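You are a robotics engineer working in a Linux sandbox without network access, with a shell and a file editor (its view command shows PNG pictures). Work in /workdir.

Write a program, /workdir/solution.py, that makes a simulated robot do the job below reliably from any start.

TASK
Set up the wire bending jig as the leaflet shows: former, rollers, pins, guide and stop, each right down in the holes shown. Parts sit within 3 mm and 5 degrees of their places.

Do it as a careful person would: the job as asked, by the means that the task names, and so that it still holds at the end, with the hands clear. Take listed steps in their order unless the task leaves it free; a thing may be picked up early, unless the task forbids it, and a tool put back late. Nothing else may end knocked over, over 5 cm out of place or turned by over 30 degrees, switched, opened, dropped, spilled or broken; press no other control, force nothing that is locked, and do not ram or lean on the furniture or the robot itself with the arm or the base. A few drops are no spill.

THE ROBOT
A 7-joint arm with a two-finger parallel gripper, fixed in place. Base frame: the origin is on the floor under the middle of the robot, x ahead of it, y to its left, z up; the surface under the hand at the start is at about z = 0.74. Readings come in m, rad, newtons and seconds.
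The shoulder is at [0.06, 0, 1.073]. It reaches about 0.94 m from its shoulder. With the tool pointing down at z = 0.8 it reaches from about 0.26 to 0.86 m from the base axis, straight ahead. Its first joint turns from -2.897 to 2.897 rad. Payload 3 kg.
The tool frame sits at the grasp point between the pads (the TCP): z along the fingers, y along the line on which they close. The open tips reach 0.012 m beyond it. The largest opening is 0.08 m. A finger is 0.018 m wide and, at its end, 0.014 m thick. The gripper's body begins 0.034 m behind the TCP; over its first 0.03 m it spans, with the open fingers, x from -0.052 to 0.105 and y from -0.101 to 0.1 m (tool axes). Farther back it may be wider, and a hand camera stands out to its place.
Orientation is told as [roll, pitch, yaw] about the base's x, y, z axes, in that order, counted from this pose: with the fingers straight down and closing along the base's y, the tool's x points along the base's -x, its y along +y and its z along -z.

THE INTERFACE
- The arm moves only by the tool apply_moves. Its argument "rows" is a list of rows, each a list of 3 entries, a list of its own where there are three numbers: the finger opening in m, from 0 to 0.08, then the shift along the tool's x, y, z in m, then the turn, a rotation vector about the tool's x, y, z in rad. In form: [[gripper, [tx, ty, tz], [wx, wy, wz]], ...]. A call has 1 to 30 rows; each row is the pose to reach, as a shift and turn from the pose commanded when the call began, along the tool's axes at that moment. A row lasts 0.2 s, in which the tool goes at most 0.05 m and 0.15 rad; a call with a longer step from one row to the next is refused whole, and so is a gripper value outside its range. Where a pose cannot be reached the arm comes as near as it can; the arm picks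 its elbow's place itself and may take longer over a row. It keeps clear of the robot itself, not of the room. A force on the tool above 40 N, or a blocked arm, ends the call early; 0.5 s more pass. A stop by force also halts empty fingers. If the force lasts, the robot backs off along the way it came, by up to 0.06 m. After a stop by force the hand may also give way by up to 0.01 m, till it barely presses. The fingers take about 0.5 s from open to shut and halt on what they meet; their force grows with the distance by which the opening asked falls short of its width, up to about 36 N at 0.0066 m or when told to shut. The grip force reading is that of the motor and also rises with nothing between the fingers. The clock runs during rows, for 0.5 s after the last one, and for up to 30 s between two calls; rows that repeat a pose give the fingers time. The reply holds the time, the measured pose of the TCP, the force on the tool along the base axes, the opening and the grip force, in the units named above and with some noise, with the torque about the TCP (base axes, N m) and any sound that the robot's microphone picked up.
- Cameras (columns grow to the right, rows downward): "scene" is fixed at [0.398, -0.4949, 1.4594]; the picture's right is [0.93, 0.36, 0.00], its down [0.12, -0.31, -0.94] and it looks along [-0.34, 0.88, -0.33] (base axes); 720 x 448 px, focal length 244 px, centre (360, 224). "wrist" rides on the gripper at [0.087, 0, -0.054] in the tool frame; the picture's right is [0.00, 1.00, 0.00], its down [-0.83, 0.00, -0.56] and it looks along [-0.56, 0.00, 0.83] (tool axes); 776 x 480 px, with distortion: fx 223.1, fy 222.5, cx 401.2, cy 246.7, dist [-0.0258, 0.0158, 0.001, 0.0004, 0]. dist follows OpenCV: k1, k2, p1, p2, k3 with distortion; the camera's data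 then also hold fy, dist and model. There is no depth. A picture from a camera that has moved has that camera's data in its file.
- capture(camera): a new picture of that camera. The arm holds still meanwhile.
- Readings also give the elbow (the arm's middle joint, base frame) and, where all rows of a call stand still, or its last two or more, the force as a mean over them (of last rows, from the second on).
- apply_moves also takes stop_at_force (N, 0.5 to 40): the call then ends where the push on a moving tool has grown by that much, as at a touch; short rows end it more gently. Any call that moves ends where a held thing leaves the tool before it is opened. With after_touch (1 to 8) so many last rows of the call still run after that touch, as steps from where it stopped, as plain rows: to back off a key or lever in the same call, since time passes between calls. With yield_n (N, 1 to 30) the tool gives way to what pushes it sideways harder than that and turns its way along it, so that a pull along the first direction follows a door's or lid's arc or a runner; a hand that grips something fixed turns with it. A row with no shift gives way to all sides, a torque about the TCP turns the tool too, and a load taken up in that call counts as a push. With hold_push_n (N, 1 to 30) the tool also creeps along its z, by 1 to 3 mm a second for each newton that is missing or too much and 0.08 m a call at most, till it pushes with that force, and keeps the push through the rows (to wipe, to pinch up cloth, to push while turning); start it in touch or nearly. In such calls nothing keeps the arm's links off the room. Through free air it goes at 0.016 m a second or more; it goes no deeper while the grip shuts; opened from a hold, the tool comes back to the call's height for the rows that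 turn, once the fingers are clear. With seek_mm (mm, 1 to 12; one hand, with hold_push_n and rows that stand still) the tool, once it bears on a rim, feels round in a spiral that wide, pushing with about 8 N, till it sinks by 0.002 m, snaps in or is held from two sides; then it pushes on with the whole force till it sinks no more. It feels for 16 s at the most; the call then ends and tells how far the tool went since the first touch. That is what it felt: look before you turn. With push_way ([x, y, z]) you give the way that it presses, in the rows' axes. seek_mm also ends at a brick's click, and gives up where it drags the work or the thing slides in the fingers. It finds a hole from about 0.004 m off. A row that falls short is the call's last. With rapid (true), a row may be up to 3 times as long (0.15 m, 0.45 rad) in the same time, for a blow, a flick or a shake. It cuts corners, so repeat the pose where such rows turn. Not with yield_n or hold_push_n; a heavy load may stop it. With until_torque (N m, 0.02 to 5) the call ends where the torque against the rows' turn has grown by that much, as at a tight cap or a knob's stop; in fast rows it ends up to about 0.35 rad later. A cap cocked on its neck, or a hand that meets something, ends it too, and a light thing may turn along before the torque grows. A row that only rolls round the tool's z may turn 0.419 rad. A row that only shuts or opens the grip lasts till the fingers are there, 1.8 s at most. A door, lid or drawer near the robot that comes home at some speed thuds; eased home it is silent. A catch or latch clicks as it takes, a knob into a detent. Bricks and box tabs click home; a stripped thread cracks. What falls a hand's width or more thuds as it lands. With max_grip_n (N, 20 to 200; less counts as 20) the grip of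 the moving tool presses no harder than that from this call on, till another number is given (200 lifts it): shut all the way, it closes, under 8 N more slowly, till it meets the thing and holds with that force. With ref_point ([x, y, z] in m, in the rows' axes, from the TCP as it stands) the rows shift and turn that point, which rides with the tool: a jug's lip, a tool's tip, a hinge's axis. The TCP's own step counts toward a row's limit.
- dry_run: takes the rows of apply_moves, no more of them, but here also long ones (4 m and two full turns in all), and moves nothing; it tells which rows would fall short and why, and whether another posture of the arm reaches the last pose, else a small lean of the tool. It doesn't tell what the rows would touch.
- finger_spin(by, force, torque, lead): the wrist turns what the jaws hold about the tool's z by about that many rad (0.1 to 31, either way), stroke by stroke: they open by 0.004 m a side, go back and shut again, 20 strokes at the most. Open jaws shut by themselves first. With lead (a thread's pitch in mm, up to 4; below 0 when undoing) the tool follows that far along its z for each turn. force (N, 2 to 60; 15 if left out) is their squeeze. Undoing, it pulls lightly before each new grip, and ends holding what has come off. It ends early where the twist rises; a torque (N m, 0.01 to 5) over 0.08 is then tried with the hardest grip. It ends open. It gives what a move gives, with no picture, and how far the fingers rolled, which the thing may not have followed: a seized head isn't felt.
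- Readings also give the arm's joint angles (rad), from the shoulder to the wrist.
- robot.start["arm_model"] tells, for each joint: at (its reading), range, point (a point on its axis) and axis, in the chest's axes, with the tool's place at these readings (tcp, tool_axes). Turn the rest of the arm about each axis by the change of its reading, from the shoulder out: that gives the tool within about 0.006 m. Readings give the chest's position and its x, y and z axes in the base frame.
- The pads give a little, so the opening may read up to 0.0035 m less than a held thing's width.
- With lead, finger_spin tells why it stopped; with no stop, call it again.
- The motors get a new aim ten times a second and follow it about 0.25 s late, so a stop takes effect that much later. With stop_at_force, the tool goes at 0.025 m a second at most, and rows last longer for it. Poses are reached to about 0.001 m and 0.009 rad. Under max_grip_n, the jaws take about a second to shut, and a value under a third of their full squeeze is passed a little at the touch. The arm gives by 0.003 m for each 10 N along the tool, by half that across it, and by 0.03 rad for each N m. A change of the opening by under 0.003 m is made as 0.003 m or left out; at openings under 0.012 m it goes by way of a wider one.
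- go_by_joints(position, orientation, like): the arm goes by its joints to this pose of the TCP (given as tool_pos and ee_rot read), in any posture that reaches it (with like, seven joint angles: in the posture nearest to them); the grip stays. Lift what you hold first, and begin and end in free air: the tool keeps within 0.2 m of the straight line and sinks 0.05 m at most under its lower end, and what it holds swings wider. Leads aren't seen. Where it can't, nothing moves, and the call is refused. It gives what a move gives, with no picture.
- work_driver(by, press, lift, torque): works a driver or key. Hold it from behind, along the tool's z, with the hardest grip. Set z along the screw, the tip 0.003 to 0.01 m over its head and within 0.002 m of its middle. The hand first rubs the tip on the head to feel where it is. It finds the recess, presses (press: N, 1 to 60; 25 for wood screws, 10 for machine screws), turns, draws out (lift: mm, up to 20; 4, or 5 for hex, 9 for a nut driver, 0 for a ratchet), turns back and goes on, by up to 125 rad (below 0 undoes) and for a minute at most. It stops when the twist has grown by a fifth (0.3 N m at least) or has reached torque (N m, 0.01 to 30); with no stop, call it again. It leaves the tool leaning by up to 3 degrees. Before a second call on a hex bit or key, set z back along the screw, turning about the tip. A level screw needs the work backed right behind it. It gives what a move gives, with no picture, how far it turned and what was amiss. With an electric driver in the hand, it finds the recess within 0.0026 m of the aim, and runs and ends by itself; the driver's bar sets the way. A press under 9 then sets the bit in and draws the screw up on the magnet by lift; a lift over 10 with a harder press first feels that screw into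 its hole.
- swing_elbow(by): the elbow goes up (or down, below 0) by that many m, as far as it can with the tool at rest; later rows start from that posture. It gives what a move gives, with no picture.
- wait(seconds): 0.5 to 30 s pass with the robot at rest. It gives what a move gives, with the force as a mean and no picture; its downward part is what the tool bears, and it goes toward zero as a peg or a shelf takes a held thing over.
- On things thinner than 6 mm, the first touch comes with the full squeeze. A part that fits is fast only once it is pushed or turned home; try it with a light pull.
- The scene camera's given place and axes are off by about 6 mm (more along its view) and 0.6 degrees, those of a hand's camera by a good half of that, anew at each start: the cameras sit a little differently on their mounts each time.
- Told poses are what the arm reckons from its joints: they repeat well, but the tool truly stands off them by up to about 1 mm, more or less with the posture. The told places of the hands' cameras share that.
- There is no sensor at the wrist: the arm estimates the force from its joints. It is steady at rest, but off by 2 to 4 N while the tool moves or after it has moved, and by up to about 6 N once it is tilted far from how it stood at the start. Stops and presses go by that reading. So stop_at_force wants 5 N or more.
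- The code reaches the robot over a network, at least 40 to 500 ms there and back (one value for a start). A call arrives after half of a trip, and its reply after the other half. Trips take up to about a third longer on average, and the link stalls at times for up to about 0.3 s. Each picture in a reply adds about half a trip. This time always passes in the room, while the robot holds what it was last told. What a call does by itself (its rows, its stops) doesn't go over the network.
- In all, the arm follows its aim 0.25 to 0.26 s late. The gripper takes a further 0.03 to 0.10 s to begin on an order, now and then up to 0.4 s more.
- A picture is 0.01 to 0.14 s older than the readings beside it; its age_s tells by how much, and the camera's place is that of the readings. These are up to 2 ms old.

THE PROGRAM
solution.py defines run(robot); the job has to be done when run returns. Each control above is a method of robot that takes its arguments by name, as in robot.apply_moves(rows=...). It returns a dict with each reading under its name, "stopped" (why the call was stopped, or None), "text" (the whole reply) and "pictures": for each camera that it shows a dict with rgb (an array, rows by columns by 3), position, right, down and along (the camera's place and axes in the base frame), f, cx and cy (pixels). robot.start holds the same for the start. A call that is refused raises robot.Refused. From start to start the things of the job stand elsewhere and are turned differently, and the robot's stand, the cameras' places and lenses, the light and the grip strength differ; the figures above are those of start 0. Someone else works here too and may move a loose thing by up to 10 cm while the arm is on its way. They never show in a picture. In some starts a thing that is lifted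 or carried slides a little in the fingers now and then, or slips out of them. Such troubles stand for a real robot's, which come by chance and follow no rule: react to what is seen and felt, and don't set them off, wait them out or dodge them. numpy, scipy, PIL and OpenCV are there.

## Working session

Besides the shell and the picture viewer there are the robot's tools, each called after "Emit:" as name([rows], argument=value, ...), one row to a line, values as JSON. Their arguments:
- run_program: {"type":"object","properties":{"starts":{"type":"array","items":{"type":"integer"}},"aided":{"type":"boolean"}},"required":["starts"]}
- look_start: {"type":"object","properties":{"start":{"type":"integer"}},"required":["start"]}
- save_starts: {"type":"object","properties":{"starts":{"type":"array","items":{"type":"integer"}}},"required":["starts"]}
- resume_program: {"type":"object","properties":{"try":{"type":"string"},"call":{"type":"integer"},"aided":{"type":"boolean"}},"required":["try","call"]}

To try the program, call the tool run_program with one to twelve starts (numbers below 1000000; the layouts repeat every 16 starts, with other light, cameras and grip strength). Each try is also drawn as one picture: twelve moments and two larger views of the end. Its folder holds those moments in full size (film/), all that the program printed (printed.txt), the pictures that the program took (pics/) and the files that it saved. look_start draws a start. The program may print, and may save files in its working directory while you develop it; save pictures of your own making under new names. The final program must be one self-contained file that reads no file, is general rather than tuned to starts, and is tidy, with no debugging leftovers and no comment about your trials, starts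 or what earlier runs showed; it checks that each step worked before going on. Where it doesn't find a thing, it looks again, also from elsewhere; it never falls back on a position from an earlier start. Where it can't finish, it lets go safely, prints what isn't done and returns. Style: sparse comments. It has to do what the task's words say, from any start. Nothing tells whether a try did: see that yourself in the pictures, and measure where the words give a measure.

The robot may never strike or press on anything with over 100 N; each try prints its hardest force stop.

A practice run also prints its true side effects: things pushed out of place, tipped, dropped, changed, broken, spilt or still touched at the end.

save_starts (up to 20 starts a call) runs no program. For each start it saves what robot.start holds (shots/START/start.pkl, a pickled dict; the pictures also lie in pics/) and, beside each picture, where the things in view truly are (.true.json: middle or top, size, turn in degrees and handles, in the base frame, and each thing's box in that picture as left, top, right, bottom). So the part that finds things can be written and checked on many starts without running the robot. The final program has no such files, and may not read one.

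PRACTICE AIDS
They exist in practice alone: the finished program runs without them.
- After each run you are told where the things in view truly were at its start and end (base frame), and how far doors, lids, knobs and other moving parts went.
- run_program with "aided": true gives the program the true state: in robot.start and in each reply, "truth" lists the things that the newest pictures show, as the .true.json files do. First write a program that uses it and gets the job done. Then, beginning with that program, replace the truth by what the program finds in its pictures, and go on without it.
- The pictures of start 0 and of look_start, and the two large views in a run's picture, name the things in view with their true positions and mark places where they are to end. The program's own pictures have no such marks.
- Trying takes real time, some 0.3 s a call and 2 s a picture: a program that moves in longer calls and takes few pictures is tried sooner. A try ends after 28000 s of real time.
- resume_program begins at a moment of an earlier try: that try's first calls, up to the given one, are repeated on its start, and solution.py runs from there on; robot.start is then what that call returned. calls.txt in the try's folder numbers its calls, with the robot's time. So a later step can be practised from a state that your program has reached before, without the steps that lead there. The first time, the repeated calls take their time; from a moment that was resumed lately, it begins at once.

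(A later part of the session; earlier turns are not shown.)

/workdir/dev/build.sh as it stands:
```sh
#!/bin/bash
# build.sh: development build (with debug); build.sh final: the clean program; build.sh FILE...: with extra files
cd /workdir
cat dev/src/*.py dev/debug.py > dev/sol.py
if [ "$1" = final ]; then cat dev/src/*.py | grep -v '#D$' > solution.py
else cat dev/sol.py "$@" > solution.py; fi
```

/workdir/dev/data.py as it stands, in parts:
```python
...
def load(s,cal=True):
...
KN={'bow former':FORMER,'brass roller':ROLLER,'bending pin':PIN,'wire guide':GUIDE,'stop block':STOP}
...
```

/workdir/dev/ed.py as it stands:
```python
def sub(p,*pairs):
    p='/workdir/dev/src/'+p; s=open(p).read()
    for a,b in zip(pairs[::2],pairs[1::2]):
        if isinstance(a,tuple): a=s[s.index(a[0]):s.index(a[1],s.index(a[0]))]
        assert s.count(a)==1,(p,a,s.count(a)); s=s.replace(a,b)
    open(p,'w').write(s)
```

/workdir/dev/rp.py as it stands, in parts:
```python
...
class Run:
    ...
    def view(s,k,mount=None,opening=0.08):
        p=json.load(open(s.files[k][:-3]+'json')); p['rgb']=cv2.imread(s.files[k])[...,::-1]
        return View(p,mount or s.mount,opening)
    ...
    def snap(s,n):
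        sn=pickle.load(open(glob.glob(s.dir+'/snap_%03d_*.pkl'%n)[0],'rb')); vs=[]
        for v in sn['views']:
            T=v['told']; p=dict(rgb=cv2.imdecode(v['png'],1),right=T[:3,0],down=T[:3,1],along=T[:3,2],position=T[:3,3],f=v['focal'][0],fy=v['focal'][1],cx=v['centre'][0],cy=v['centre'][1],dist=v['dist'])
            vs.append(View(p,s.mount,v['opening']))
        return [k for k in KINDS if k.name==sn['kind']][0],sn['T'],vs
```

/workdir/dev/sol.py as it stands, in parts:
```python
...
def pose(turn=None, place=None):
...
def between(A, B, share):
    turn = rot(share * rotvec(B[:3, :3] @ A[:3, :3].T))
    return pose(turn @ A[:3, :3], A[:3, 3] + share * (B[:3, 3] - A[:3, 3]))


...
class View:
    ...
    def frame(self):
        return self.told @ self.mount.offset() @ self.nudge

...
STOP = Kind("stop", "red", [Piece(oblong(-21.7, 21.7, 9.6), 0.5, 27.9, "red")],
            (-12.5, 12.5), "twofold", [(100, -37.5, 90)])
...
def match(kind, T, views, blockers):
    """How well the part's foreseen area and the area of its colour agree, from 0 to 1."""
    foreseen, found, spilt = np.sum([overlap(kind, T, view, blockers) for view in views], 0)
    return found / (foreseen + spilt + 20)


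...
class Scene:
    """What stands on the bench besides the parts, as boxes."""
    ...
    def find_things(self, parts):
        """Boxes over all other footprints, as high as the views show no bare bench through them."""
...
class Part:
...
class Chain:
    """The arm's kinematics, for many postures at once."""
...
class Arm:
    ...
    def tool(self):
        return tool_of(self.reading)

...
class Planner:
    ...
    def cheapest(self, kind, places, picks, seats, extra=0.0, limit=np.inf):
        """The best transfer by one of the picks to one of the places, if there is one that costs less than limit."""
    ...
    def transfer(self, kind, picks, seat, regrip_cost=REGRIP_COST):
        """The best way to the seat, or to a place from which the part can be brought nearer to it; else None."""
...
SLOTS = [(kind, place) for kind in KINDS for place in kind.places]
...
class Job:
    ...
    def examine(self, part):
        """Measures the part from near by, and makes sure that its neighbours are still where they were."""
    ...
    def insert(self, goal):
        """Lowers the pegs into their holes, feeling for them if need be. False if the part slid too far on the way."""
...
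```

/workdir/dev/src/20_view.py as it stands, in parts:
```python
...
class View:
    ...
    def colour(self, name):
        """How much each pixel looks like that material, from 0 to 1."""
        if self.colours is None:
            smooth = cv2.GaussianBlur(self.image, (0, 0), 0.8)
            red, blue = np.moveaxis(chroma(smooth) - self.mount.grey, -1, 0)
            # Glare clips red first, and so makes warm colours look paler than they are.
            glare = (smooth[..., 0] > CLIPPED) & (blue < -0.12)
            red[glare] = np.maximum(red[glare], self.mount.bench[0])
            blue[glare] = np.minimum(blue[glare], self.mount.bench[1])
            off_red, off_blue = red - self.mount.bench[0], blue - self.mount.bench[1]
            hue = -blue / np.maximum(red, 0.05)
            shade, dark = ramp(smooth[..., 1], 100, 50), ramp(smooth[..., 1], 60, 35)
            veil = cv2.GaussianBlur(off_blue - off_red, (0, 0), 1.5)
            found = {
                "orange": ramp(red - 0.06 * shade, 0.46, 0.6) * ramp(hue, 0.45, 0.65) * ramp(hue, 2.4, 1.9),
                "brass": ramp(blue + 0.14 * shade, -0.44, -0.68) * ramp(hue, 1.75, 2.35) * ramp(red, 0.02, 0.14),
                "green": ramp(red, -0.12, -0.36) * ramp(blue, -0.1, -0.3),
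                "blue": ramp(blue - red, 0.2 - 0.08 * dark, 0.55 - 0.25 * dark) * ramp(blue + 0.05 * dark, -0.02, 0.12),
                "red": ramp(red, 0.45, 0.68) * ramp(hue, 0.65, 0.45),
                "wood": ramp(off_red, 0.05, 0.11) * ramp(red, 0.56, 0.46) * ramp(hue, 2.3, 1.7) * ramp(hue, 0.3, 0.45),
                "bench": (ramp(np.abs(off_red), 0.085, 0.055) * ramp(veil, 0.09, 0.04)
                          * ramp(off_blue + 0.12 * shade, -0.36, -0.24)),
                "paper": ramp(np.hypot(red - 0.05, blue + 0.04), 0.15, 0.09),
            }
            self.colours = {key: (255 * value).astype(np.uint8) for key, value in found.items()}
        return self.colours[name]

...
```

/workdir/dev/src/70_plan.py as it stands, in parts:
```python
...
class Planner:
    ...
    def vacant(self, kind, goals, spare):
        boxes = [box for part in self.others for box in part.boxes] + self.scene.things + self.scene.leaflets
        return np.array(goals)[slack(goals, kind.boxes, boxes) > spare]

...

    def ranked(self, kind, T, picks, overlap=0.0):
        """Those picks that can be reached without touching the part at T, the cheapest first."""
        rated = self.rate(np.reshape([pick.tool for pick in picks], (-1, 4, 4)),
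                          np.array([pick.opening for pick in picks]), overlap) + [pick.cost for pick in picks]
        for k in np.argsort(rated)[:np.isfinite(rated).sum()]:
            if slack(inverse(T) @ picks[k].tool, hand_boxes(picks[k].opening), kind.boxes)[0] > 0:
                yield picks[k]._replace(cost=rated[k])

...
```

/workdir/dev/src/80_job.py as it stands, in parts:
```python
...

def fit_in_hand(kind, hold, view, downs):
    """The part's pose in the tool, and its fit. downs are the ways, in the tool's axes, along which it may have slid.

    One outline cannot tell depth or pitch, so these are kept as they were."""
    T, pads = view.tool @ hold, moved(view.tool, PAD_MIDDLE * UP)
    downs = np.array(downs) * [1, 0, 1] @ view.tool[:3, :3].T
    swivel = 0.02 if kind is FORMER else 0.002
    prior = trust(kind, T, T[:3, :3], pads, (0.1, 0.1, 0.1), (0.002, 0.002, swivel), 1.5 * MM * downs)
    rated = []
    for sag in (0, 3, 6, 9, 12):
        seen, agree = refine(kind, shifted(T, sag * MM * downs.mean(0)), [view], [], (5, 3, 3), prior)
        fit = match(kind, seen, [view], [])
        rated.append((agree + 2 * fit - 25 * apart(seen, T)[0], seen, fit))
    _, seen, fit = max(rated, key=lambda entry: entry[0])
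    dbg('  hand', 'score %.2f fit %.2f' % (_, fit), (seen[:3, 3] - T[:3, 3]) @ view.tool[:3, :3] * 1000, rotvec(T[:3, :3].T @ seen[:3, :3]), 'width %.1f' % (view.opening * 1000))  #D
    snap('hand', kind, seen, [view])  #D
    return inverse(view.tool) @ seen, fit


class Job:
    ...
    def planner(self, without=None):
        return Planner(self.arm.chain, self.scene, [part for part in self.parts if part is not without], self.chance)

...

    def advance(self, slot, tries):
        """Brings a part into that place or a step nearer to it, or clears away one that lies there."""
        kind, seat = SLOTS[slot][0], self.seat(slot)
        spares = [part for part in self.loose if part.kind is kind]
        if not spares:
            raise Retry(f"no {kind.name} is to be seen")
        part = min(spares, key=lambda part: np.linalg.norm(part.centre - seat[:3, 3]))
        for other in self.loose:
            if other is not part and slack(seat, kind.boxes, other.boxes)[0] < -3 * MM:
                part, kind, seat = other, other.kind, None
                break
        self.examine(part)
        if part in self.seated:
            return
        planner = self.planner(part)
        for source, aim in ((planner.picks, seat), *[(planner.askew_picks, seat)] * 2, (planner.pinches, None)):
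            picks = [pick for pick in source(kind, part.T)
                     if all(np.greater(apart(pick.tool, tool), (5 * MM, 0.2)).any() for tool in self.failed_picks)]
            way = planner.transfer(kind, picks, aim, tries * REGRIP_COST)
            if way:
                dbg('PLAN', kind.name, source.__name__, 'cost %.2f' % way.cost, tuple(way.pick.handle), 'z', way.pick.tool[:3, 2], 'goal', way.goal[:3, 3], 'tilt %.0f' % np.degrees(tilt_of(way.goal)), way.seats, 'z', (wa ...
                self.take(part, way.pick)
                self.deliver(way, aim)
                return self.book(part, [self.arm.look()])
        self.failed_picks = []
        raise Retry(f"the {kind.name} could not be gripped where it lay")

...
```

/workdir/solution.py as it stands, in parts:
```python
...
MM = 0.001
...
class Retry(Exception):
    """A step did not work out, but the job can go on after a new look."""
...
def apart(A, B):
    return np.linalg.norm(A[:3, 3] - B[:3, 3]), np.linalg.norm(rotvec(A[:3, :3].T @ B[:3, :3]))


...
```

View /workdir/v/z5.png

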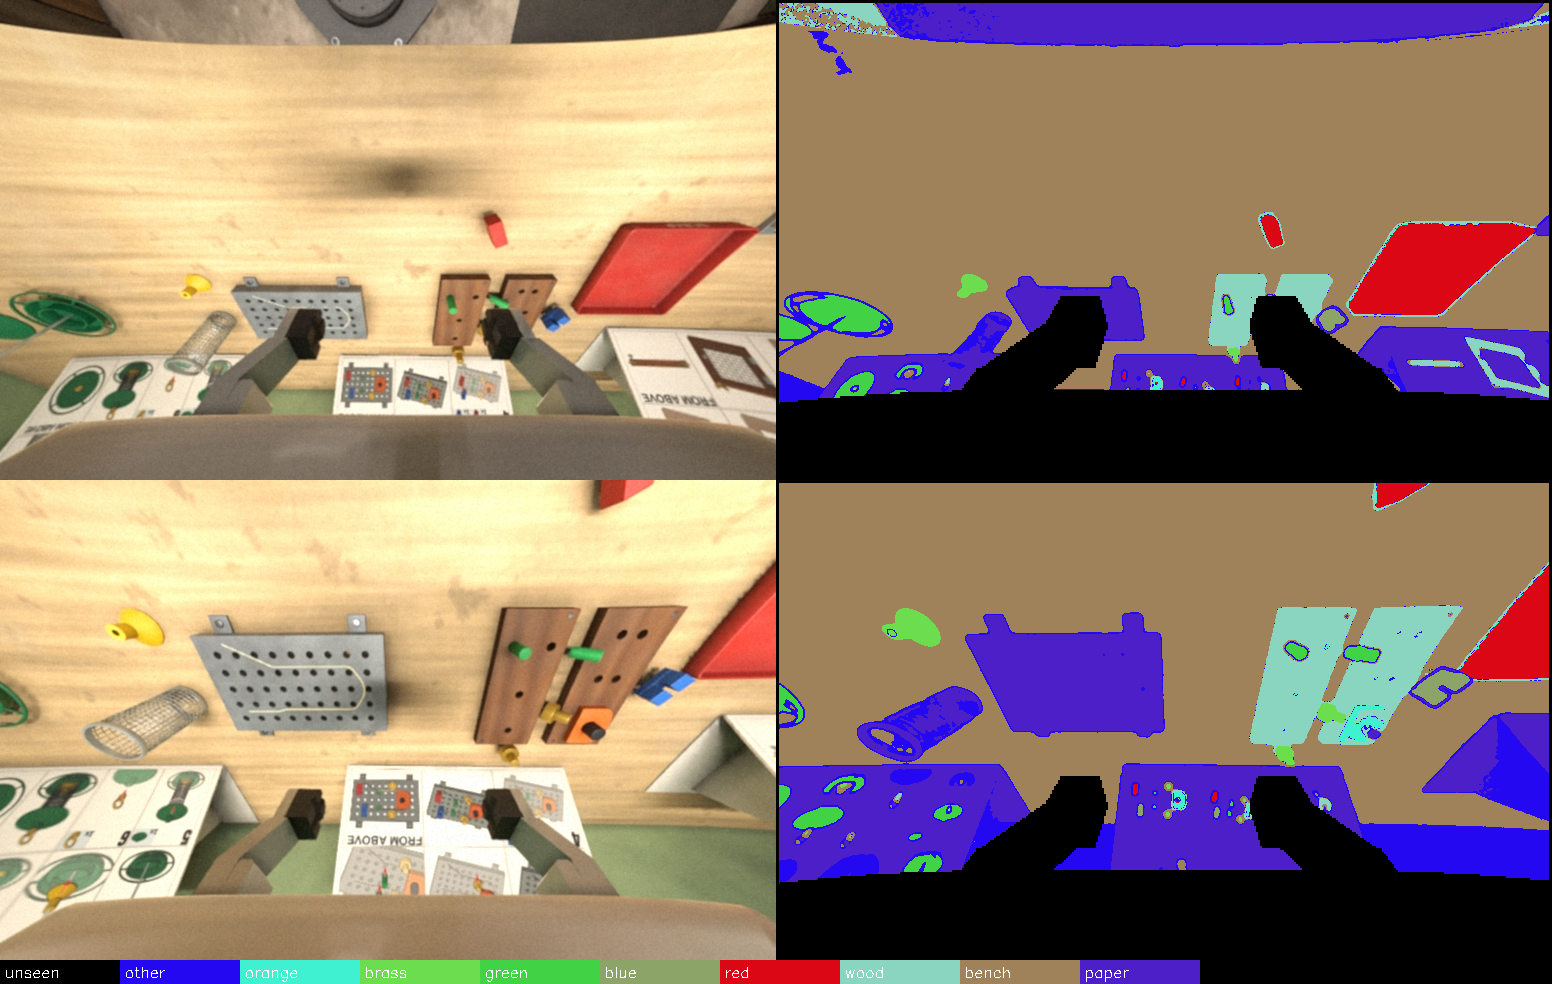

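```bash
cd /workdir && python - <<'E'
import sys; sys.path.insert(0,'dev')
from ed import sub
sub('20_view.py',
'''            red[glare] = np.maximum(red[glare], self.mount.bench[0])
''','''            red[glare] = np.maximum(np.interp(red[glare], [0, 0.3, 0.43, 1.5], [0, 0.3, 0.6, 1.5]), self.mount.bench[0])
''')
E
bash dev/build.sh; cat > dev/z8.py <<'E'
from rp import *
np.set_printoptions(precision=2,suppress=True,linewidth=200)
r=Run('028_start68')
def gained(v,g):
    v.rgb=np.clip(v.image*g,0,255).astype(np.uint8); v.image=v.rgb.astype(np.float32); return v
v=r.view(13); print(v.rgb[228:262:4,575:612:6].reshape(-1,3)[::3])
n=len(glob.glob(r.dir+'/snap_*.pkl'))
for k in range(1,46):
    f=glob.glob(r.dir+'/snap_%03d_*.pkl'%k)[0]; o=[]
    for g in (0.7,1,1.1,1.2):
        kind,T,vs=r.snap(k); o.append(match(kind,T,[gained(v,g) for v in vs],[]))
    print(f.split('/')[-1],kind.name,np.array(o))
E
python dev/z8.py > /tmp/b.txt & python dev/z7.py 028_start68:1 028_start68:1.1 028_start68:1.2 024_start66:1.25 018_start38:1.2 019_start61:1 019_start61:0.75 > /tmp/a.txt;  wait; cat /tmp/a.txt /tmp/b.txt
```

```text
028_start68 1.0 plate 4 bench [ 0.177 -0.25 ] bare 77363 racks 2 leaf 4 trays 1 things [(0.64, -0.29), (0.74, -0.59), (0.76, -0.74), (0.77, -0.29), (0.91, -0.71), (1.03, 0.82)] | p 0.91 r 0.90 p 0.90 r 0.89 s 0.88 g 0.87 f 0.86
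028_start68 1.1 plate 4 bench [ 0.178 -0.256] bare 76755 racks 2 leaf 4 trays 1 things [(0.64, -0.29), (0.73, -0.59), (0.76, -0.74), (0.77, -0.29), (0.91, -0.71), (1.03, 0.82)] | r 0.92 p 0.91 p 0.91 r 0.90 g 0.87 f 0.83 s 0.79
028_start68 1.2 plate 4 bench [ 0.174 -0.255] bare 67054 racks 2 leaf 4 trays 1 things [(0.49, -0.21), (0.52, 0.15), (0.52, 0.33), (0.56, -0.23), (0.56, -0.17), (0.57, 0.16), (0.64, -0.29), (0.73, -0.59), (0.76, -0.74), (0.77, -0.29), (0.91, -0.71), (1.03, 0.82)] | p 0.91 r 0.91 p 0.89 g 0.87 r 0.86 f 0.69 s 0.66
024_start66 1.25 plate 4 bench [ 0.178 -0.256] bare 60811 racks 2 leaf 4 trays 1 things [(0.4, 0.57), (0.54, -0.49), (0.64, -0.78), (0.66, -0.49), (0.8, 0.86), (0.94, 0.73)] | g 0.96 s 0.94 p 0.89 f 0.88 r 0.84 p 0.83 r 0.81
018_start38 1.2 plate 4 bench [ 0.186 -0.275] bare 62427 racks 2 leaf 3 trays 1 things [(0.4, 0.76), (0.54, -0.29), (0.64, -0.58), (0.66, -0.3), (0.84, -0.75), (0.93, 0.82)] | p 0.97 r 0.93 r 0.92 s 0.91 f 0.90 g 0.88 p 0.83
019_start61 1.0 plate 4 bench [ 0.197 -0.295] bare 66902 racks 2 leaf 3 trays 1 things [(0.45, 0.78), (0.59, -0.29), (0.69, -0.59), (0.71, -0.3), (0.73, -0.72), (0.87, -0.69), (0.99, 0.82), (1.02, 0.09)] | f 0.93 r 0.93 s 0.91 g 0.91 p 0.87 p 0.85 r 0.83
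019_start61 0.75 plate 4 bench [ 0.194 -0.293] bare 66930 racks 2 leaf 3 trays 1 things [(0.45, 0.78), (0.59, -0.29), (0.69, -0.59), (0.71, -0.3), (0.73, -0.72), (0.87, -0.69), (0.99, 0.82), (1.02, 0.09)] | f 0.94 s 0.92 g 0.91 r 0.90 p 0.87 p 0.85 r 0.80
[[144 101  77]
 [209 106  49]
 [179 117  77]
 [254 161  84]
 [255 161  81]
 [255 153  83]
 [255 149  71]
 [121  50  13]
 [247 140  72]
 [216 136  78]
 [ 68  28  13]
 [255 149  66]
 [164  79  34]
 [ 71  45  32]
 [253 142  63]
 [ 87  77  74]
 [254 220 157]
 [203 113  62]
 [237 199 150]
 [255 149  71]
 [186 149 108]]
snap_001_examine.pkl former [0.68 0.72 0.74 0.73]
snap_002_examine.pkl former [0.91 0.94 0.94 0.92]
snap_003_last.pkl former [0.96 0.96 0.96 0.96]
snap_004_hand.pkl former [0.9  0.92 0.93 0.93]
snap_005_hand.pkl former [0.83 0.86 0.88 0.88]
snap_006_sits.pkl former [0.75 0.82 0.84 0.85]
snap_007_examine.pkl roller [0.9  0.92 0.92 0.92]
snap_008_last.pkl roller [0.89 0.92 0.93 0.93]
snap_009_hand.pkl roller [0.89 0.9  0.91 0.91]
snap_010_hand.pkl roller [0.92 0.93 0.94 0.94]
snap_011_sits.pkl roller [0.88 0.9  0.91 0.91]
snap_012_examine.pkl roller [0.94 0.96 0.96 0.96]
snap_013_last.pkl roller [0.94 0.96 0.96 0.96]
snap_014_hand.pkl roller [0.96 0.97 0.97 0.97]
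snap_015_hand.pkl roller [0.94 0.95 0.95 0.95]
snap_016_sits.pkl roller [0.8  0.82 0.83 0.83]
snap_017_examine.pkl pin [0.88 0.88 0.88 0.88]
snap_018_last.pkl pin [0.93 0.93 0.93 0.93]
snap_019_hand.pkl pin [0.93 0.94 0.94 0.94]
snap_020_hand.pkl pin [0.92 0.92 0.92 0.92]
snap_021_sits.pkl pin [0.97 0.97 0.97 0.97]
snap_022_examine.pkl pin [0.98 0.98 0.99 0.99]
snap_023_last.pkl pin [0.97 0.97 0.97 0.97]
snap_024_hand.pkl pin [0.99 0.99 0.99 0.99]
snap_025_hand.pkl pin [0.95 0.95 0.95 0.95]
snap_026_sits.pkl pin [0.76 0.77 0.77 0.77]
snap_027_examine.pkl guide [0.93 0.92 0.91 0.9 ]
snap_028_last.pkl guide [0.97 0.97 0.97 0.97]
snap_029_hand.pkl guide [0.96 0.95 0.95 0.95]
snap_030_hand.pkl guide [0.96 0.96 0.96 0.96]
snap_031_hand.pkl guide [0.96 0.96 0.96 0.96]
snap_032_sits.pkl guide [0.99 0.99 0.99 0.99]
snap_033_examine.pkl stop [0.93 0.94 0.94 0.93]
snap_034_examine.pkl stop [0.94 0.94 0.94 0.94]
snap_035_examine.pkl stop [0.97 0.97 0.96 0.96]
snap_036_examine.pkl stop [0.95 0.95 0.95 0.95]
snap_037_examine.pkl stop [0.95 0.95 0.94 0.94]
snap_038_last.pkl stop [0.97 0.97 0.97 0.97]
snap_039_examine.pkl stop [0.97 0.97 0.97 0.97]
snap_040_examine.pkl stop [0.96 0.96 0.96 0.96]
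snap_041_last.pkl stop [0.87 0.86 0.86 0.85]
snap_042_hand.pkl stop [0.89 0.88 0.87 0.87]
snap_043_examine.pkl stop [0.97 0.97 0.97 0.97]
snap_044_last.pkl stop [0.89 0.89 0.89 0.7 ]
snap_045_hand.pkl stop [0.89 0.89 0.89 0.83]
```

```bash
cd /workdir && mkdir -p /tmp/old && cp /tmp/sol_before_glare.py /tmp/old/sol.py && cp dev/rp.py dev/data.py /tmp/old/ && cat > /tmp/old/z9.py <<'E'
from rp import *
np.set_printoptions(precision=3,suppress=True,linewidth=200)
r=Run('028_start68')
ch=Chain(pickle.load(open(sorted(glob.glob('shots/*/start.pkl'))[0],'rb')))
Ts=[]
for f in sorted(glob.glob(r.dir+'/snap_*examine.pkl')):
    n=int(f.split('/')[-1].split('_')[1]); sn=pickle.load(open(f,'rb')); T=sn['T']
    if sn['kind']=='stop' and abs(T[1,3]-0.603)<0.01: Ts.append(T); print(n,T[:3,3],np.degrees(math.atan2(T[1,0],T[0,0])).round(1))
ts=[float(l.split()[0]) for l in open(r.dir+'/debug.txt') if ' sight stop' in l]; print(ts)
t=[x for x in ts if x<1134][-1]
sc=Scene(r.plate,r.between(0,t+0.5)[-9:])
parts=[Part(k,r.plate@p) for k,p in SLOTS[:6]]
line_=[l for l in open(r.dir+'/debug.txt') if ' survey ' in l and float(l.split()[0])<1134][-1]; print(line_)
c=eval(line_.split('survey ')[1])[0][1]
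sc.find_things(parts+[Part(STOP,pose(None,np.array(c)-[0,0,0.013]))])
for b in sc.things: print(b.frame[:3,3],b.half,b.top)
pl=Planner(ch,sc,parts,np.random.default_rng(0)); seat=r.plate@SLOTS[6][1]
for T in Ts[:3]:
    picks=pl.picks(STOP,T); w=pl.transfer(STOP,picks,seat,12)
    print('direct',pl.cheapest(STOP,[seat],picks,True) is not None,'way',w.cost,w.goal[:3,3],np.degrees(math.atan2(w.goal[1,0],w.goal[0,0])).round(1))
    w2=pl.cheapest(STOP,[seat],pl.picks(STOP,w.goal),True); print('   from goal',w2 and (w2.cost,w2.pick.handle,w2.pick.tool[:3,2],w2.pick.opening))
E
python /tmp/old/z9.py
```

```text
49 [0.393 0.603 0.754] 59.9
58 [0.394 0.604 0.754] 60.0
61 [0.393 0.604 0.754] 59.7
64 [0.393 0.603 0.754] -120.1
67 [0.393 0.603 0.754] -120.0
70 [0.393 0.604 0.754] 59.9
73 [0.393 0.603 0.754] 59.9
76 [0.393 0.603 0.754] 59.8
79 [0.393 0.603 0.754] -119.9
82 [0.393 0.604 0.754] -119.9
85 [0.393 0.603 0.754] 59.8
94 [0.393 0.604 0.754] 59.6
96 [0.412 0.601 0.75 ] -120.8
[60.8, 543.2, 597.4, 660.3, 721.0, 804.8, 862.9, 944.5, 1034.1, 1886.6, 2033.8, 2033.8, 2123.7, 2123.7, 2225.9]
1034.1  104 1265 survey [('stop', [0.502, -0.38, 0.753], 54)]

[ 0.645 -0.285  0.781] [0.027 0.027 0.041] 0.8221087698653458
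[ 0.738 -0.588  0.807] [0.078 0.072 0.068] 0.8746087698653457
[ 0.765 -0.738  0.796] [0.053 0.07  0.056] 0.8521087698653458
[ 0.761 -0.294  0.935] [0.031 0.043 0.195] 1.1296087698653456
[1.029 0.819 0.935] [0.084 0.042 0.195] 1.1296087698653456
direct True way 0.2117434884747083 [ 0.688 -0.188  0.76 ] -180.0
   from goal (np.float64(0.3221151916976231), Handle(x=0, height=18, floor=0, axis='x', width=43.4, cost=0.05), array([ 0.,  0., -1.]), np.float64(0.055400000000000005))
direct True way 0.211828202811497 [ 0.688 -0.188  0.76 ] -180.0
   from goal (np.float64(0.3221151916976231), Handle(x=0, height=18, floor=0, axis='x', width=43.4, cost=0.05), array([ 0.,  0., -1.]), np.float64(0.055400000000000005))
direct True way 0.2116618157031008 [ 0.688 -0.188  0.76 ] -180.0
   from goal (np.float64(0.3221151916976231), Handle(x=0, height=18, floor=0, axis='x', width=43.4, cost=0.05), array([ 0.,  0., -1.]), np.float64(0.055400000000000005))
```

```bash
cd /workdir && head -3 dev/data.py; grep -c CLIPPED /tmp/old/sol.py; sed -i 's#sys.path.insert(0,[^)]*)#pass#' /tmp/old/data.py; sed -i '2i print(sol.__file__)' /tmp/old/z9.py; python /tmp/old/z9.py | tail -n +16
```

```text
import sys,time,pickle,glob; sys.path.insert(0,'/workdir/dev')
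from sol import *
np.set_printoptions(precision=4,suppress=True,linewidth=170)
0
1034.1  104 1265 survey [('stop', [0.502, -0.38, 0.753], 54)]

[ 0.49  -0.21   0.818] [0.099 0.022 0.079] 0.8971087698653459
[0.546 0.191 0.815] [0.158 0.054 0.075] 0.8899837698653457
[ 0.573 -0.192  0.8  ] [0.065 0.036 0.06 ] 0.8596087698653456
[ 0.645 -0.285  0.785] [0.027 0.027 0.045] 0.8296087698653456
[ 0.738 -0.588  0.807] [0.078 0.072 0.068] 0.8746087698653457
[ 0.765 -0.738  0.796] [0.053 0.07  0.056] 0.8521087698653458
[ 0.761 -0.294  0.935] [0.031 0.043 0.195] 1.1296087698653456
[1.029 0.819 0.935] [0.084 0.042 0.195] 1.1296087698653456
direct False way 20.4077608771481 [0.393 0.603 0.753] 60.0
   from goal None
direct False way 20.407672074967937 [0.393 0.603 0.753] 60.0
   from goal None
direct False way 20.407842991849833 [0.393 0.603 0.753] 60.0
   from goal None
```

```bash
cd /workdir && python - <<'E'
import sys; sys.path.insert(0,'dev')
from ed import sub
sub('70_plan.py',
'''    def ranked(self''','''    def has_room(self, kind, seat):
        """Whether the part fits into the seat, with the fingers on it."""
        return bool(len(self.vacant(kind, [seat], -3 * MM)) and self.picks(kind, seat))

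    def ranked(self''')
sub('80_job.py',
('''    def advance(self, slot, tries):''','''        self.examine(part)
        if part in self.seated'''),
'''    def nearest(self, parts, seat):
        return min(parts, key=lambda part: np.linalg.norm(part.centre - seat[:3, 3]), default=None)

    def advance(self, slot, tries):
        """Brings a part into that place or a step nearer to it, or clears away one that lies in the way."""
        kind, seat = SLOTS[slot][0], self.seat(slot)
        part = self.nearest([part for part in self.loose if part.kind is kind], seat)
        if not part:
            raise Retry(f"no {kind.name} is to be seen")
        if not self.planner(part).has_room(kind, seat):
            part = self.nearest([other for other in self.loose if other is not part], seat)
            if not part or apart(part.T, seat)[0] > 0.1:
                raise Retry(f"there is no room for the {kind.name}")
            kind, seat = part.kind, None
''',
'''    def nearest(self, parts, seat):
        return min(parts, key=lambda part: np.linalg.norm(part.centre - seat[:3, 3]), default=None)

''','',
'part = self.nearest([part for','part = nearest([part for',
'part = self.nearest([other for','part = nearest([other for',
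'''def fit_in_hand(kind''','''def nearest(parts, seat):
    return min(parts, key=lambda part: np.linalg.norm(part.centre - seat[:3, 3]), default=None)


def fit_in_hand(kind''')
E
bash dev/build.sh; grep -n "nearest" solution.py; cat > dev/z10.py <<'E'
from data import *
poses=pickle.load(open('dev/poses.pkl','rb'))
for s in map(int,sys.argv[1:]):
    D=load(s); vs=D['views']['survey']+D['views']['cal']; sc=Scene(D['plate'],vs); ch=Chain(D['start'])
    parts=[Part(KN[t['name']],poses[s,k]) for k,t in enumerate(D['parts'])]
    if s==31: parts[0].T=pose(None,np.array(D['parts'][0]['centre'])-[0,0,0.0085])
    sc.find_things(parts); done=[]; o=[]; t0=time.time()
    for kind,place in SLOTS:
        p=[p for p in parts if p.kind is kind and p not in done][0]; seat=D['plate']@place
        pl=Planner(ch,sc,[q for q in parts if q is not p],np.random.default_rng(0))
        o.append((pl.has_room(kind,seat),len(pl.picks(kind,seat)))); p.T=seat; done.append(p)
    o2=[len(Planner(ch,sc,[q for q in parts if q is not p],None).picks(p.kind,p.T)) for p in done]
    print(s,all(a for a,b in o),[b for a,b in o],'all others seated',o2,'%.1fs'%(time.time()-t0),flush=True)
E
python dev/z10.py 16 17 18 19 20 21 22 23 > /tmp/a.txt & python dev/z10.py 24 25 26 27 28 29 30 31 > /tmp/b.txt; wait; cat /tmp/a.txt /tmp/b.txt
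```

```text
405:        slope = ndimage.gaussian_filter1d(profile, 2, axis=-1, order=1, mode="nearest")
562:    def nearest_alike(self, T, near):
653:    fall = -ndimage.correlate1d(level, np.sign(np.arange(-6, 7)) / 6, axis=1, mode="nearest")
659:    slope = ndimage.gaussian_filter1d(sample(view.image, lines), 1.2, axis=1, order=1, mode="nearest")
691:            near = kind.nearest_alike(prior[0], T)
807:        if all(apart(kind.nearest_alike(T, other), other)[1] > 0.5 for other in guesses):
1546:                left = [place for place in left if max(apart(kind.nearest_alike(place, way.goal), way.goal)) > MM]
1654:def nearest(parts, seat):
1918:        goal = kind.nearest_alike(goal, planned @ self.grip.hold)
1962:            goal = kind.nearest_alike(way.goal, way.goal @ inverse(way.pick.hold) @ self.grip.hold)
1977:        part = nearest([part for part in self.loose if part.kind is kind], seat)
1981:            part = nearest([other for other in self.loose if other is not part], seat)
16 True [1128, 95, 114, 83, 83, 28, 30] all others seated [1015, 85, 94, 72, 80, 28, 30] 19.6s
17 True [1087, 73, 116, 75, 98, 28, 26] all others seated [962, 70, 95, 61, 83, 28, 26] 21.4s
18 True [1108, 81, 116, 75, 89, 26, 30] all others seated [979, 75, 101, 62, 85, 26, 30] 20.1s
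19 True [1114, 95, 114, 78, 88, 27, 31] all others seated [998, 88, 90, 69, 83, 27, 31] 19.3s
20 True [994, 74, 106, 72, 87, 26, 26] all others seated [908, 70, 96, 61, 83, 26, 26] 19.3s
21 True [1089, 77, 115, 74, 89, 30, 31] all others seated [979, 70, 93, 61, 83, 30, 31] 17.8s
22 True [1123, 94, 114, 77, 88, 28, 31] all others seated [996, 86, 90, 68, 83, 28, 31] 17.8s
23 True [1139, 98, 115, 83, 88, 28, 31] all others seated [1012, 92, 93, 72, 83, 28, 31] 18.6s
24 True [1135, 89, 116, 75, 92, 26, 31] all others seated [1005, 79, 93, 66, 83, 26, 31] 20.3s
25 True [1096, 78, 113, 72, 88, 30, 31] all others seated [993, 74, 93, 61, 83, 30, 31] 20.2s
26 True [1105, 83, 114, 66, 88, 26, 28] all others seated [998, 74, 98, 59, 83, 26, 28] 21.3s
27 True [1144, 89, 116, 76, 88, 26, 31] all others seated [1009, 82, 93, 66, 83, 26, 31] 20.8s
28 True [1160, 89, 116, 75, 87, 32, 31] all others seated [1013, 85, 93, 66, 83, 32, 31] 19.0s
29 True [1049, 78, 114, 71, 89, 27, 26] all others seated [965, 67, 95, 61, 83, 27, 26] 17.9s
30 True [1078, 81, 114, 71, 88, 26, 31] all others seated [990, 74, 95, 61, 83, 26, 31] 17.4s
31 True [1066, 79, 116, 73, 89, 24, 26] all others seated [984, 71, 93, 61, 83, 24, 26] 18.0s
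```

```bash
cd /workdir && bash dev/build.sh && rm -rf /tmp/src_029 && cp -r dev/src /tmp/src_029 && df -h . | tail -1 && du -sh runs
```

```text
/dev/vda        252G   14G   68G  17% /
13G	runs
```

Emit:
run_program(starts=[68,76,77,78,79,80,81,82,83,84,85,86])

```text
start 68: the program ran to its end; ended at 514 s after 266 calls; force stops 0; side effects: none; picture: runs/029_start68/film.png
truly, at the start (base frame, m): bow former middle [0.785, 0.36, 0.768], turned -90.0 degrees; brass roller middle [0.847, 0.249, 0.764], turned 86.0 degrees; brass roller middle [0.766, 0.296, 0.761], turned -21.0 degrees; bending pin middle [0.673, 0.299, 0.758], turned 33.0 degrees; bending pin middle [0.665, 0.208, 0.768], turned -90.0 degrees; wire guide middle [0.718, 0.426, 0.761], turned 152.0 degrees; stop block middle [0.511, 0.257, 0.761], turned -154.0 degrees; wing nut middle [0.495, 0.701, 0.937], turned -90.0 degrees; door rail middle [0.495, 0.79, 0.916], turned -90.0 degrees; scrap tray middle [0.61, 0.555, 0.752], turned -90.0 degrees
truly, at the end (base frame, m): bow former middle [0.725, -0.021, 0.77], turned -90.0 degrees; brass roller middle [0.775, -0.063, 0.77], turned 77.0 degrees; brass roller middle [0.675, -0.063, 0.77], turned -43.0 degrees; bending pin middle [0.7, -0.113, 0.77], turned 134.0 degrees; bending pin middle [0.75, -0.113, 0.77], turned -119.0 degrees; wire guide middle [0.763, -0.163, 0.767], turned 0.0 degrees; stop block middle [0.688, -0.188, 0.767], turned 0.0 degrees; feeder cone middle [0.645, -0.285, 0.757], turned -90.0 degrees; mesh tube middle [0.755, -0.285, 0.795], turned -90.0 degrees
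The jig is set up.

start 76: the program ran to its end; ended at 546 s after 296 calls; force stops 0; side effects: none; picture: runs/029_start76/film.png
truly, at the start (base frame, m): bow former middle [0.712, 0.372, 0.764], turned 55.0 degrees; brass roller middle [0.693, 0.192, 0.76], turned -38.0 degrees; brass roller middle [0.628, 0.195, 0.763], turned -127.0 degrees; bending pin middle [0.469, 0.207, 0.764], turned 33.0 degrees; bending pin middle [0.434, 0.091, 0.764], turned -46.0 degrees; wire guide middle [0.61, 0.255, 0.765], turned -90.0 degrees; stop block middle [0.561, 0.198, 0.765], turned -35.0 degrees; feeder cone middle [0.545, -0.385, 0.757], turned -90.0 degrees; mesh tube middle [0.655, -0.385, 0.795], turned -90.0 degrees
truly, at the end (base frame, m): bow former middle [0.625, -0.121, 0.77], turned -90.0 degrees; brass roller middle [0.675, -0.163, 0.77], turned -153.0 degrees; brass roller middle [0.575, -0.163, 0.77], turned 178.0 degrees; bending pin middle [0.6, -0.213, 0.77], turned -15.0 degrees; bending pin middle [0.65, -0.213, 0.77], turned -76.0 degrees; wire guide middle [0.663, -0.263, 0.767], turned 180.0 degrees; stop block middle [0.587, -0.288, 0.767], turned -180.0 degrees; feeder cone middle [0.545, -0.385, 0.757], turned -90.0 degrees; mesh tube middle [0.655, -0.385, 0.795], turned -90.0 degrees
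The jig is set up.

start 77: the program ran to its end; ended at 655 s after 287 calls; force stops 0; side effects: none; picture: runs/029_start77/film.png
truly, at the start (base frame, m): bow former middle [0.735, 0.36, 0.768], turned -90.0 degrees; brass roller middle [0.732, 0.162, 0.764], turned -143.0 degrees; brass roller middle [0.601, 0.075, 0.764], turned 145.0 degrees; bending pin middle [0.437, 0.165, 0.764], turned 3.0 degrees; bending pin middle [0.488, 0.189, 0.764], turned -46.0 degrees; wire guide middle [0.649, 0.293, 0.757], turned 0.0 degrees; stop block middle [0.421, 0.373, 0.761], turned -126.0 degrees; wing nut middle [0.445, 0.701, 0.937], turned -90.0 degrees; scrap tray middle [0.56, 0.555, 0.752], turned -90.0 degrees; door rail middle [0.445, 0.79, 0.916], turned -90.0 degrees
truly, at the end (base frame, m): bow former middle [0.675, -0.021, 0.77], turned -90.0 degrees; brass roller middle [0.625, -0.063, 0.77], turned -142.0 degrees; brass roller middle [0.725, -0.063, 0.77], turned 82.0 degrees; bending pin middle [0.65, -0.113, 0.77], turned -40.0 degrees; bending pin middle [0.7, -0.113, 0.77], turned -65.0 degrees; wire guide middle [0.713, -0.163, 0.767], turned 0.0 degrees; stop block middle [0.638, -0.188, 0.767], turned 180.0 degrees; feeder cone middle [0.595, -0.285, 0.757], turned -90.0 degrees; mesh tube middle [0.705, -0.285, 0.795], turned -90.0 degrees
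The jig is set up.

start 78: the program ran to its end; ended at 925 s after 427 calls; force stops 0; side effects: none; picture: runs/029_start78/film.png
truly, at the start (base frame, m): bow former middle [0.735, 0.36, 0.768], turned -90.0 degrees; brass roller middle [0.75, 0.236, 0.768], turned -90.0 degrees; brass roller middle [0.647, 0.153, 0.755], turned 173.0 degrees; bending pin middle [0.474, 0.189, 0.764], turned -167.0 degrees; bending pin middle [0.571, 0.101, 0.764], turned -22.0 degrees; wire guide middle [0.66, 0.355, 0.765], turned -90.0 degrees; stop block middle [0.627, 0.105, 0.761], turned -84.0 degrees; wing nut middle [0.445, 0.701, 0.937], turned -90.0 degrees
truly, at the end (base frame, m): bow former middle [0.675, -0.021, 0.77], turned -90.0 degrees; brass roller middle [0.725, -0.063, 0.77], turned -125.0 degrees; brass roller middle [0.625, -0.063, 0.77], turned -17.0 degrees; bending pin middle [0.65, -0.113, 0.77], turned -100.0 degrees; bending pin middle [0.7, -0.113, 0.77], turned -30.0 degrees; wire guide middle [0.713, -0.163, 0.767], turned 180.0 degrees; stop block middle [0.638, -0.188, 0.767], turned 180.0 degrees; feeder cone middle [0.595, -0.285, 0.757], turned -90.0 degrees; mesh tube middle [0.705, -0.285, 0.795], turned -90.0 degrees
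Looking again: stopped in row 10: the held thing left the tool; the commanded pose is
Looking again: stopped in row 9: the held thing left the tool; the commanded pose is 
The jig is set up.

start 79: the program ran to its end; ended at 481 s after 266 calls; force stops 0; side effects: none; picture: runs/029_start79/film.png
truly, at the start (base frame, m): bow former middle [0.735, 0.26, 0.768], turned -90.0 degrees; brass roller middle [0.75, 0.136, 0.768], turned -90.0 degrees; brass roller middle [0.713, -0.004, 0.764], turned -9.0 degrees; bending pin middle [0.59, 0.074, 0.764], turned -136.0 degrees; bending pin middle [0.605, 0.015, 0.764], turned 29.0 degrees; wire guide middle [0.657, 0.192, 0.758], turned 3.0 degrees; stop block middle [0.418, 0.018, 0.761], turned 46.0 degrees; feeder cone middle [0.595, -0.385, 0.757], turned -90.0 degrees; mesh tube middle [0.705, -0.385, 0.795], turned -90.0 degrees
truly, at the end (base frame, m): bow former middle [0.675, -0.121, 0.77], turned -91.0 degrees; brass roller middle [0.625, -0.163, 0.77], turned -91.0 degrees; brass roller middle [0.725, -0.163, 0.77], turned -19.0 degrees; bending pin middle [0.65, -0.213, 0.77], turned -154.0 degrees; bending pin middle [0.7, -0.213, 0.77], turned 29.0 degrees; wire guide middle [0.713, -0.263, 0.767], turned 0.0 degrees; stop block middle [0.637, -0.288, 0.767], turned 180.0 degrees; feeder cone middle [0.595, -0.385, 0.757], turned -90.0 degrees; mesh tube middle [0.705, -0.385, 0.795], turned -90.0 degrees
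The jig is set up.

start 80: the program ran to its end; ended at 971 s after 536 calls; force stops 0; side effects: none; picture: runs/029_start80/film.png
truly, at the start (base frame, m): bow former middle [0.839, 0.437, 0.764], turned 88.0 degrees; brass roller middle [0.773, 0.263, 0.755], turned 94.0 degrees; brass roller middle [0.688, 0.345, 0.762], turned -140.0 degrees; bending pin middle [0.465, 0.355, 0.764], turned 145.0 degrees; bending pin middle [0.578, 0.336, 0.764], turned -151.0 degrees; wire guide middle [0.61, 0.405, 0.765], turned -90.0 degrees; stop block middle [0.356, 0.355, 0.761], turned 134.0 degrees; mesh tube middle [0.655, -0.235, 0.795], turned -90.0 degrees; feeder cone middle [0.545, -0.235, 0.757], turned -90.0 degrees
truly, at the end (base frame, m): bow former middle [0.625, 0.029, 0.77], turned -90.0 degrees; brass roller middle [0.575, -0.013, 0.77], turned 72.0 degrees; brass roller middle [0.675, -0.013, 0.77], turned -37.0 degrees; bending pin middle [0.6, -0.063, 0.77], turned 104.0 degrees; bending pin middle [0.65, -0.063, 0.77], turned 159.0 degrees; wire guide middle [0.663, -0.113, 0.767], turned 180.0 degrees; stop block middle [0.588, -0.138, 0.767], turned 0.0 degrees; feeder cone middle [0.545, -0.235, 0.757], turned -90.0 degrees; mesh tube middle [0.655, -0.235, 0.795], turned -90.0 degrees
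Looking again: the former is not in the fingers as it should be
Looking again: stopped in row 4: the held thing left the tool; the commanded pose is 
Looking again: stopped in row 7: the held thing left the tool; the commanded pose is 
Looking again: stopped in row 10: the held thing left the tool; the commanded pose is
The jig is set up.

start 81: the program ran to its end; ended at 1109 s after 559 calls; force stops 0; side effects: none; picture: runs/029_start81/film.png
truly, at the start (base frame, m): bow former middle [0.735, 0.21, 0.768], turned -90.0 degrees; brass roller middle [0.817, 0.115, 0.758], turned 151.0 degrees; brass roller middle [0.712, -0.005, 0.755], turned 178.0 degrees; bending pin middle [0.523, 0.143, 0.764], turned 67.0 degrees; bending pin middle [0.531, 0.031, 0.764], turned -11.0 degrees; wire guide middle [0.691, 0.146, 0.758], turned 3.0 degrees; stop block middle [0.847, 0.28, 0.761], turned 177.0 degrees; wing nut middle [0.445, 0.551, 0.937], turned -90.0 degrees; scrap tray middle [0.56, 0.405, 0.752], turned -90.0 degrees; door rail middle [0.445, 0.64, 0.916], turned -90.0 degrees; rusty mesh middle [0.445, 0.64, 0.84], turned -90.0 degrees; hutch door frame middle [0.436, 0.64, 0.841], turned -90.0 degrees
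truly, at the end (base frame, m): bow former middle [0.675, -0.171, 0.77], turned -90.0 degrees; brass roller middle [0.625, -0.213, 0.77], turned -84.0 degrees; brass roller middle [0.725, -0.213, 0.77], turned 168.0 degrees; bending pin middle [0.65, -0.263, 0.77], turned 20.0 degrees; bending pin middle [0.7, -0.263, 0.77], turned -39.0 degrees; wire guide middle [0.712, -0.313, 0.767], turned -180.0 degrees; stop block middle [0.638, -0.338, 0.767], turned 0.0 degrees; feeder cone middle [0.595, -0.435, 0.757], turned -90.0 degrees; mesh tube middle [0.705, -0.435, 0.795], turned -90.0 degrees
Looking again: stopped in row 13: the held thing left the tool; the commanded pose is
Looking again: stopped in row 10: the held thing left the tool; the commanded pose is
Looking again: stopped in row 12: the held thing left the tool; the commanded pose is
Looking again: stopped in row 7: the held thing left the tool; the commanded pose is 
The jig is set up.

start 82: the program ran to its end; ended at 709 s after 395 calls; force stops 0; side effects: none; picture: runs/029_start82/film.png
truly, at the start (base frame, m): bow former middle [0.685, 0.16, 0.768], turned -90.0 degrees; brass roller middle [0.663, -0.069, 0.755], turned 169.0 degrees; brass roller middle [0.635, 0.036, 0.768], turned -90.0 degrees; bending pin middle [0.475, 0.095, 0.764], turned -71.0 degrees; bending pin middle [0.561, -0.065, 0.764], turned 153.0 degrees; wire guide middle [0.616, 0.095, 0.761], turned 4.0 degrees; stop block middle [0.74, 0.216, 0.761], turned -168.0 degrees; wing nut middle [0.395, 0.501, 0.937], turned -90.0 degrees; scrap tray middle [0.51, 0.355, 0.752], turned -90.0 degrees; door rail middle [0.395, 0.59, 0.916], turned -90.0 degrees; rusty mesh middle [0.395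, 0.59, 0.84], turned -90.0 degrees
truly, at the end (base frame, m): bow former middle [0.625, -0.221, 0.77], turned -89.0 degrees; brass roller middle [0.675, -0.263, 0.77], turned -17.0 degrees; brass roller middle [0.575, -0.263, 0.77], turned -78.0 degrees; bending pin middle [0.6, -0.313, 0.77], turned -116.0 degrees; bending pin middle [0.65, -0.313, 0.77], turned 128.0 degrees; wire guide middle [0.663, -0.363, 0.767], turned 180.0 degrees; stop block middle [0.588, -0.388, 0.767], turned 0.0 degrees; feeder cone middle [0.545, -0.485, 0.757], turned -90.0 degrees; mesh tube middle [0.655, -0.485, 0.795], turned -90.0 degrees
Looking again: stopped in row 6: the held thing left the tool; the commanded pose is 
Looking again: stopped in row 9: the held thing left the tool; the commanded pose is 
The jig is set up.

start 83: the program ran to its end; ended at 837 s after 380 calls; force stops 0; side effects: none; picture: runs/029_start83/film.png
truly, at the start (base frame, m): bow former middle [0.685, 0.36, 0.768], turned -90.0 degrees; brass roller middle [0.777, 0.197, 0.755], turned -79.0 degrees; brass roller middle [0.599, 0.294, 0.764], turned -82.0 degrees; bending pin middle [0.621, 0.151, 0.764], turned 40.0 degrees; bending pin middle [0.674, 0.1, 0.764], turned 122.0 degrees; wire guide middle [0.61, 0.355, 0.765], turned -90.0 degrees; stop block middle [0.886, 0.332, 0.761], turned -28.0 degrees
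truly, at the end (base frame, m): bow former middle [0.625, -0.021, 0.77], turned -90.0 degrees; brass roller middle [0.575, -0.063, 0.77], turned 159.0 degrees; brass roller middle [0.675, -0.063, 0.77], turned -142.0 degrees; bending pin middle [0.6, -0.113, 0.77], turned -40.0 degrees; bending pin middle [0.65, -0.113, 0.77], turned 113.0 degrees; wire guide middle [0.663, -0.163, 0.767], turned -180.0 degrees; stop block middle [0.588, -0.188, 0.767], turned 180.0 degrees; feeder cone middle [0.545, -0.285, 0.757], turned -90.0 degrees; mesh tube middle [0.655, -0.285, 0.795], turned -90.0 degrees
Looking again: the roller is not where it was
The jig is set up.

start 84: the program ran to its end; ended at 529 s after 273 calls; force stops 0; side effects: none; picture: runs/029_start84/film.png
truly, at the start (base frame, m): bow former middle [0.785, 0.36, 0.768], turned -90.0 degrees; brass roller middle [0.847, 0.249, 0.764], turned 86.0 degrees; brass roller middle [0.766, 0.296, 0.761], turned -21.0 degrees; bending pin middle [0.673, 0.299, 0.758], turned 33.0 degrees; bending pin middle [0.665, 0.208, 0.768], turned -90.0 degrees; wire guide middle [0.718, 0.426, 0.761], turned 152.0 degrees; stop block middle [0.511, 0.257, 0.761], turned -154.0 degrees; feeder cone middle [0.645, -0.285, 0.757], turned -90.0 degrees; mesh tube middle [0.755, -0.285, 0.795], turned -90.0 degrees
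truly, at the end (base frame, m): bow former middle [0.725, -0.021, 0.77], turned -90.0 degrees; brass roller middle [0.775, -0.063, 0.77], turned 76.0 degrees; brass roller middle [0.675, -0.063, 0.77], turned -43.0 degrees; bending pin middle [0.7, -0.113, 0.77], turned 135.0 degrees; bending pin middle [0.75, -0.113, 0.77], turned -131.0 degrees; wire guide middle [0.763, -0.163, 0.767], turned 0.0 degrees; stop block middle [0.688, -0.188, 0.767], turned 0.0 degrees; feeder cone middle [0.645, -0.285, 0.757], turned -90.0 degrees; mesh tube middle [0.755, -0.285, 0.795], turned -90.0 degrees
The jig is set up.

start 85: the program ran to its end; ended at 1017 s after 507 calls; force stops 0; side effects: none; picture: runs/029_start85/film.png
truly, at the start (base frame, m): bow former middle [0.775, 0.323, 0.763], turned 139.0 degrees; brass roller middle [0.796, 0.124, 0.764], turned -157.0 degrees; brass roller middle [0.658, 0.042, 0.755], turned -11.0 degrees; bending pin middle [0.566, 0.004, 0.764], turned 85.0 degrees; bending pin middle [0.615, 0.108, 0.768], turned -90.0 degrees; wire guide middle [0.654, 0.319, 0.763], turned -77.0 degrees; stop block middle [0.493, -0.068, 0.761], turned 142.0 degrees; scrap tray middle [0.56, 0.455, 0.752], turned -90.0 degrees
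truly, at the end (base frame, m): bow former middle [0.675, -0.121, 0.77], turned -90.0 degrees; brass roller middle [0.725, -0.163, 0.77], turned 173.0 degrees; brass roller middle [0.625, -0.163, 0.77], turned -3.0 degrees; bending pin middle [0.7, -0.213, 0.77], turned 65.0 degrees; bending pin middle [0.65, -0.213, 0.77], turned -122.0 degrees; wire guide middle [0.712, -0.263, 0.767], turned 180.0 degrees; stop block middle [0.638, -0.288, 0.767], turned 0.0 degrees; feeder cone middle [0.595, -0.385, 0.757], turned -90.0 degrees; mesh tube middle [0.705, -0.385, 0.795], turned -90.0 degrees
Looking again: stopped in row 3: the held thing left the tool; the commanded pose is 
Looking again: stopped in row 12: the held thing left the tool; the commanded pose is
Looking again: stopped in row 7: the held thing left the tool; the commanded pose is 
Looking again: stopped in row 13: the held thing left the tool; the commanded pose is
The jig is set up.

start 86: the program ran to its end; ended at 2005 s after 1069 calls; force stops 0; side effects: none; picture: runs/029_start86/film.png
truly, at the start (base frame, m): bow former middle [0.685, 0.36, 0.768], turned -90.0 degrees; brass roller middle [0.7, 0.167, 0.764], turned -33.0 degrees; brass roller middle [0.667, 0.296, 0.76], turned 124.0 degrees; bending pin middle [0.542, 0.299, 0.758], turned -168.0 degrees; bending pin middle [0.381, 0.188, 0.764], turned -64.0 degrees; wire guide middle [0.643, 0.43, 0.761], turned -45.0 degrees; stop block middle [0.758, 0.26, 0.761], turned 61.0 degrees; feeder cone middle [0.545, -0.285, 0.757], turned -90.0 degrees; mesh tube middle [0.655, -0.285, 0.795], turned -90.0 degrees
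truly, at the end (base frame, m): bow former middle [0.625, -0.021, 0.77], turned -90.0 degrees; brass roller middle [0.675, -0.063, 0.77], turned -69.0 degrees; brass roller middle [0.575, -0.063, 0.77], turned 117.0 degrees; bending pin middle [0.6, -0.113, 0.77], turned -41.0 degrees; bending pin middle [0.65, -0.113, 0.77], turned -114.0 degrees; wire guide middle [0.662, -0.163, 0.767], turned 180.0 degrees; stop block middle [0.587, -0.188, 0.767], turned 0.0 degrees; feeder cone middle [0.545, -0.285, 0.757], turned -90.0 degrees; mesh tube middle [0.655, -0.285, 0.795], turned -90.0 degrees
Looking again: stopped in row 5: the held thing left the tool; the commanded pose is 
Looking again: stopped in row 16: the held thing left the tool; the commanded pose is
Looking again: stopped in row 9: the held thing left the tool; the commanded pose is 
Looking again: the pin could not be gripped where it lay
Looking again: the pin could not be gripped where it lay
Looking again: the pin could not be gripped where it lay
Looking again: the pin could not be gripped where it lay
Looking again: the pin could not be gripped where it lay
Looking again: the pin could not be gripped where it lay
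Looking again: the pin could not be gripped where it lay
Looking again: the pin could not be gripped where it lay
Looking again: the pin could not be gripped where it lay
Looking again: the pin could not be gripped where it lay
Looking again: the pin could not be gripped where it lay
Looking again: the pin could not be gripped where it lay
Looking again: the pin could not be gripped where it lay
Looking again: the pin could not be gripped where it lay
Looking again: the pin could not be gripped where it lay
Looking again: the pin could not be gripped where it lay
Looking again: the pin could not be gripped where it lay
Looking again: stopped in row 3: the held thing left the tool; the commanded pose is 
The jig is set up.
```

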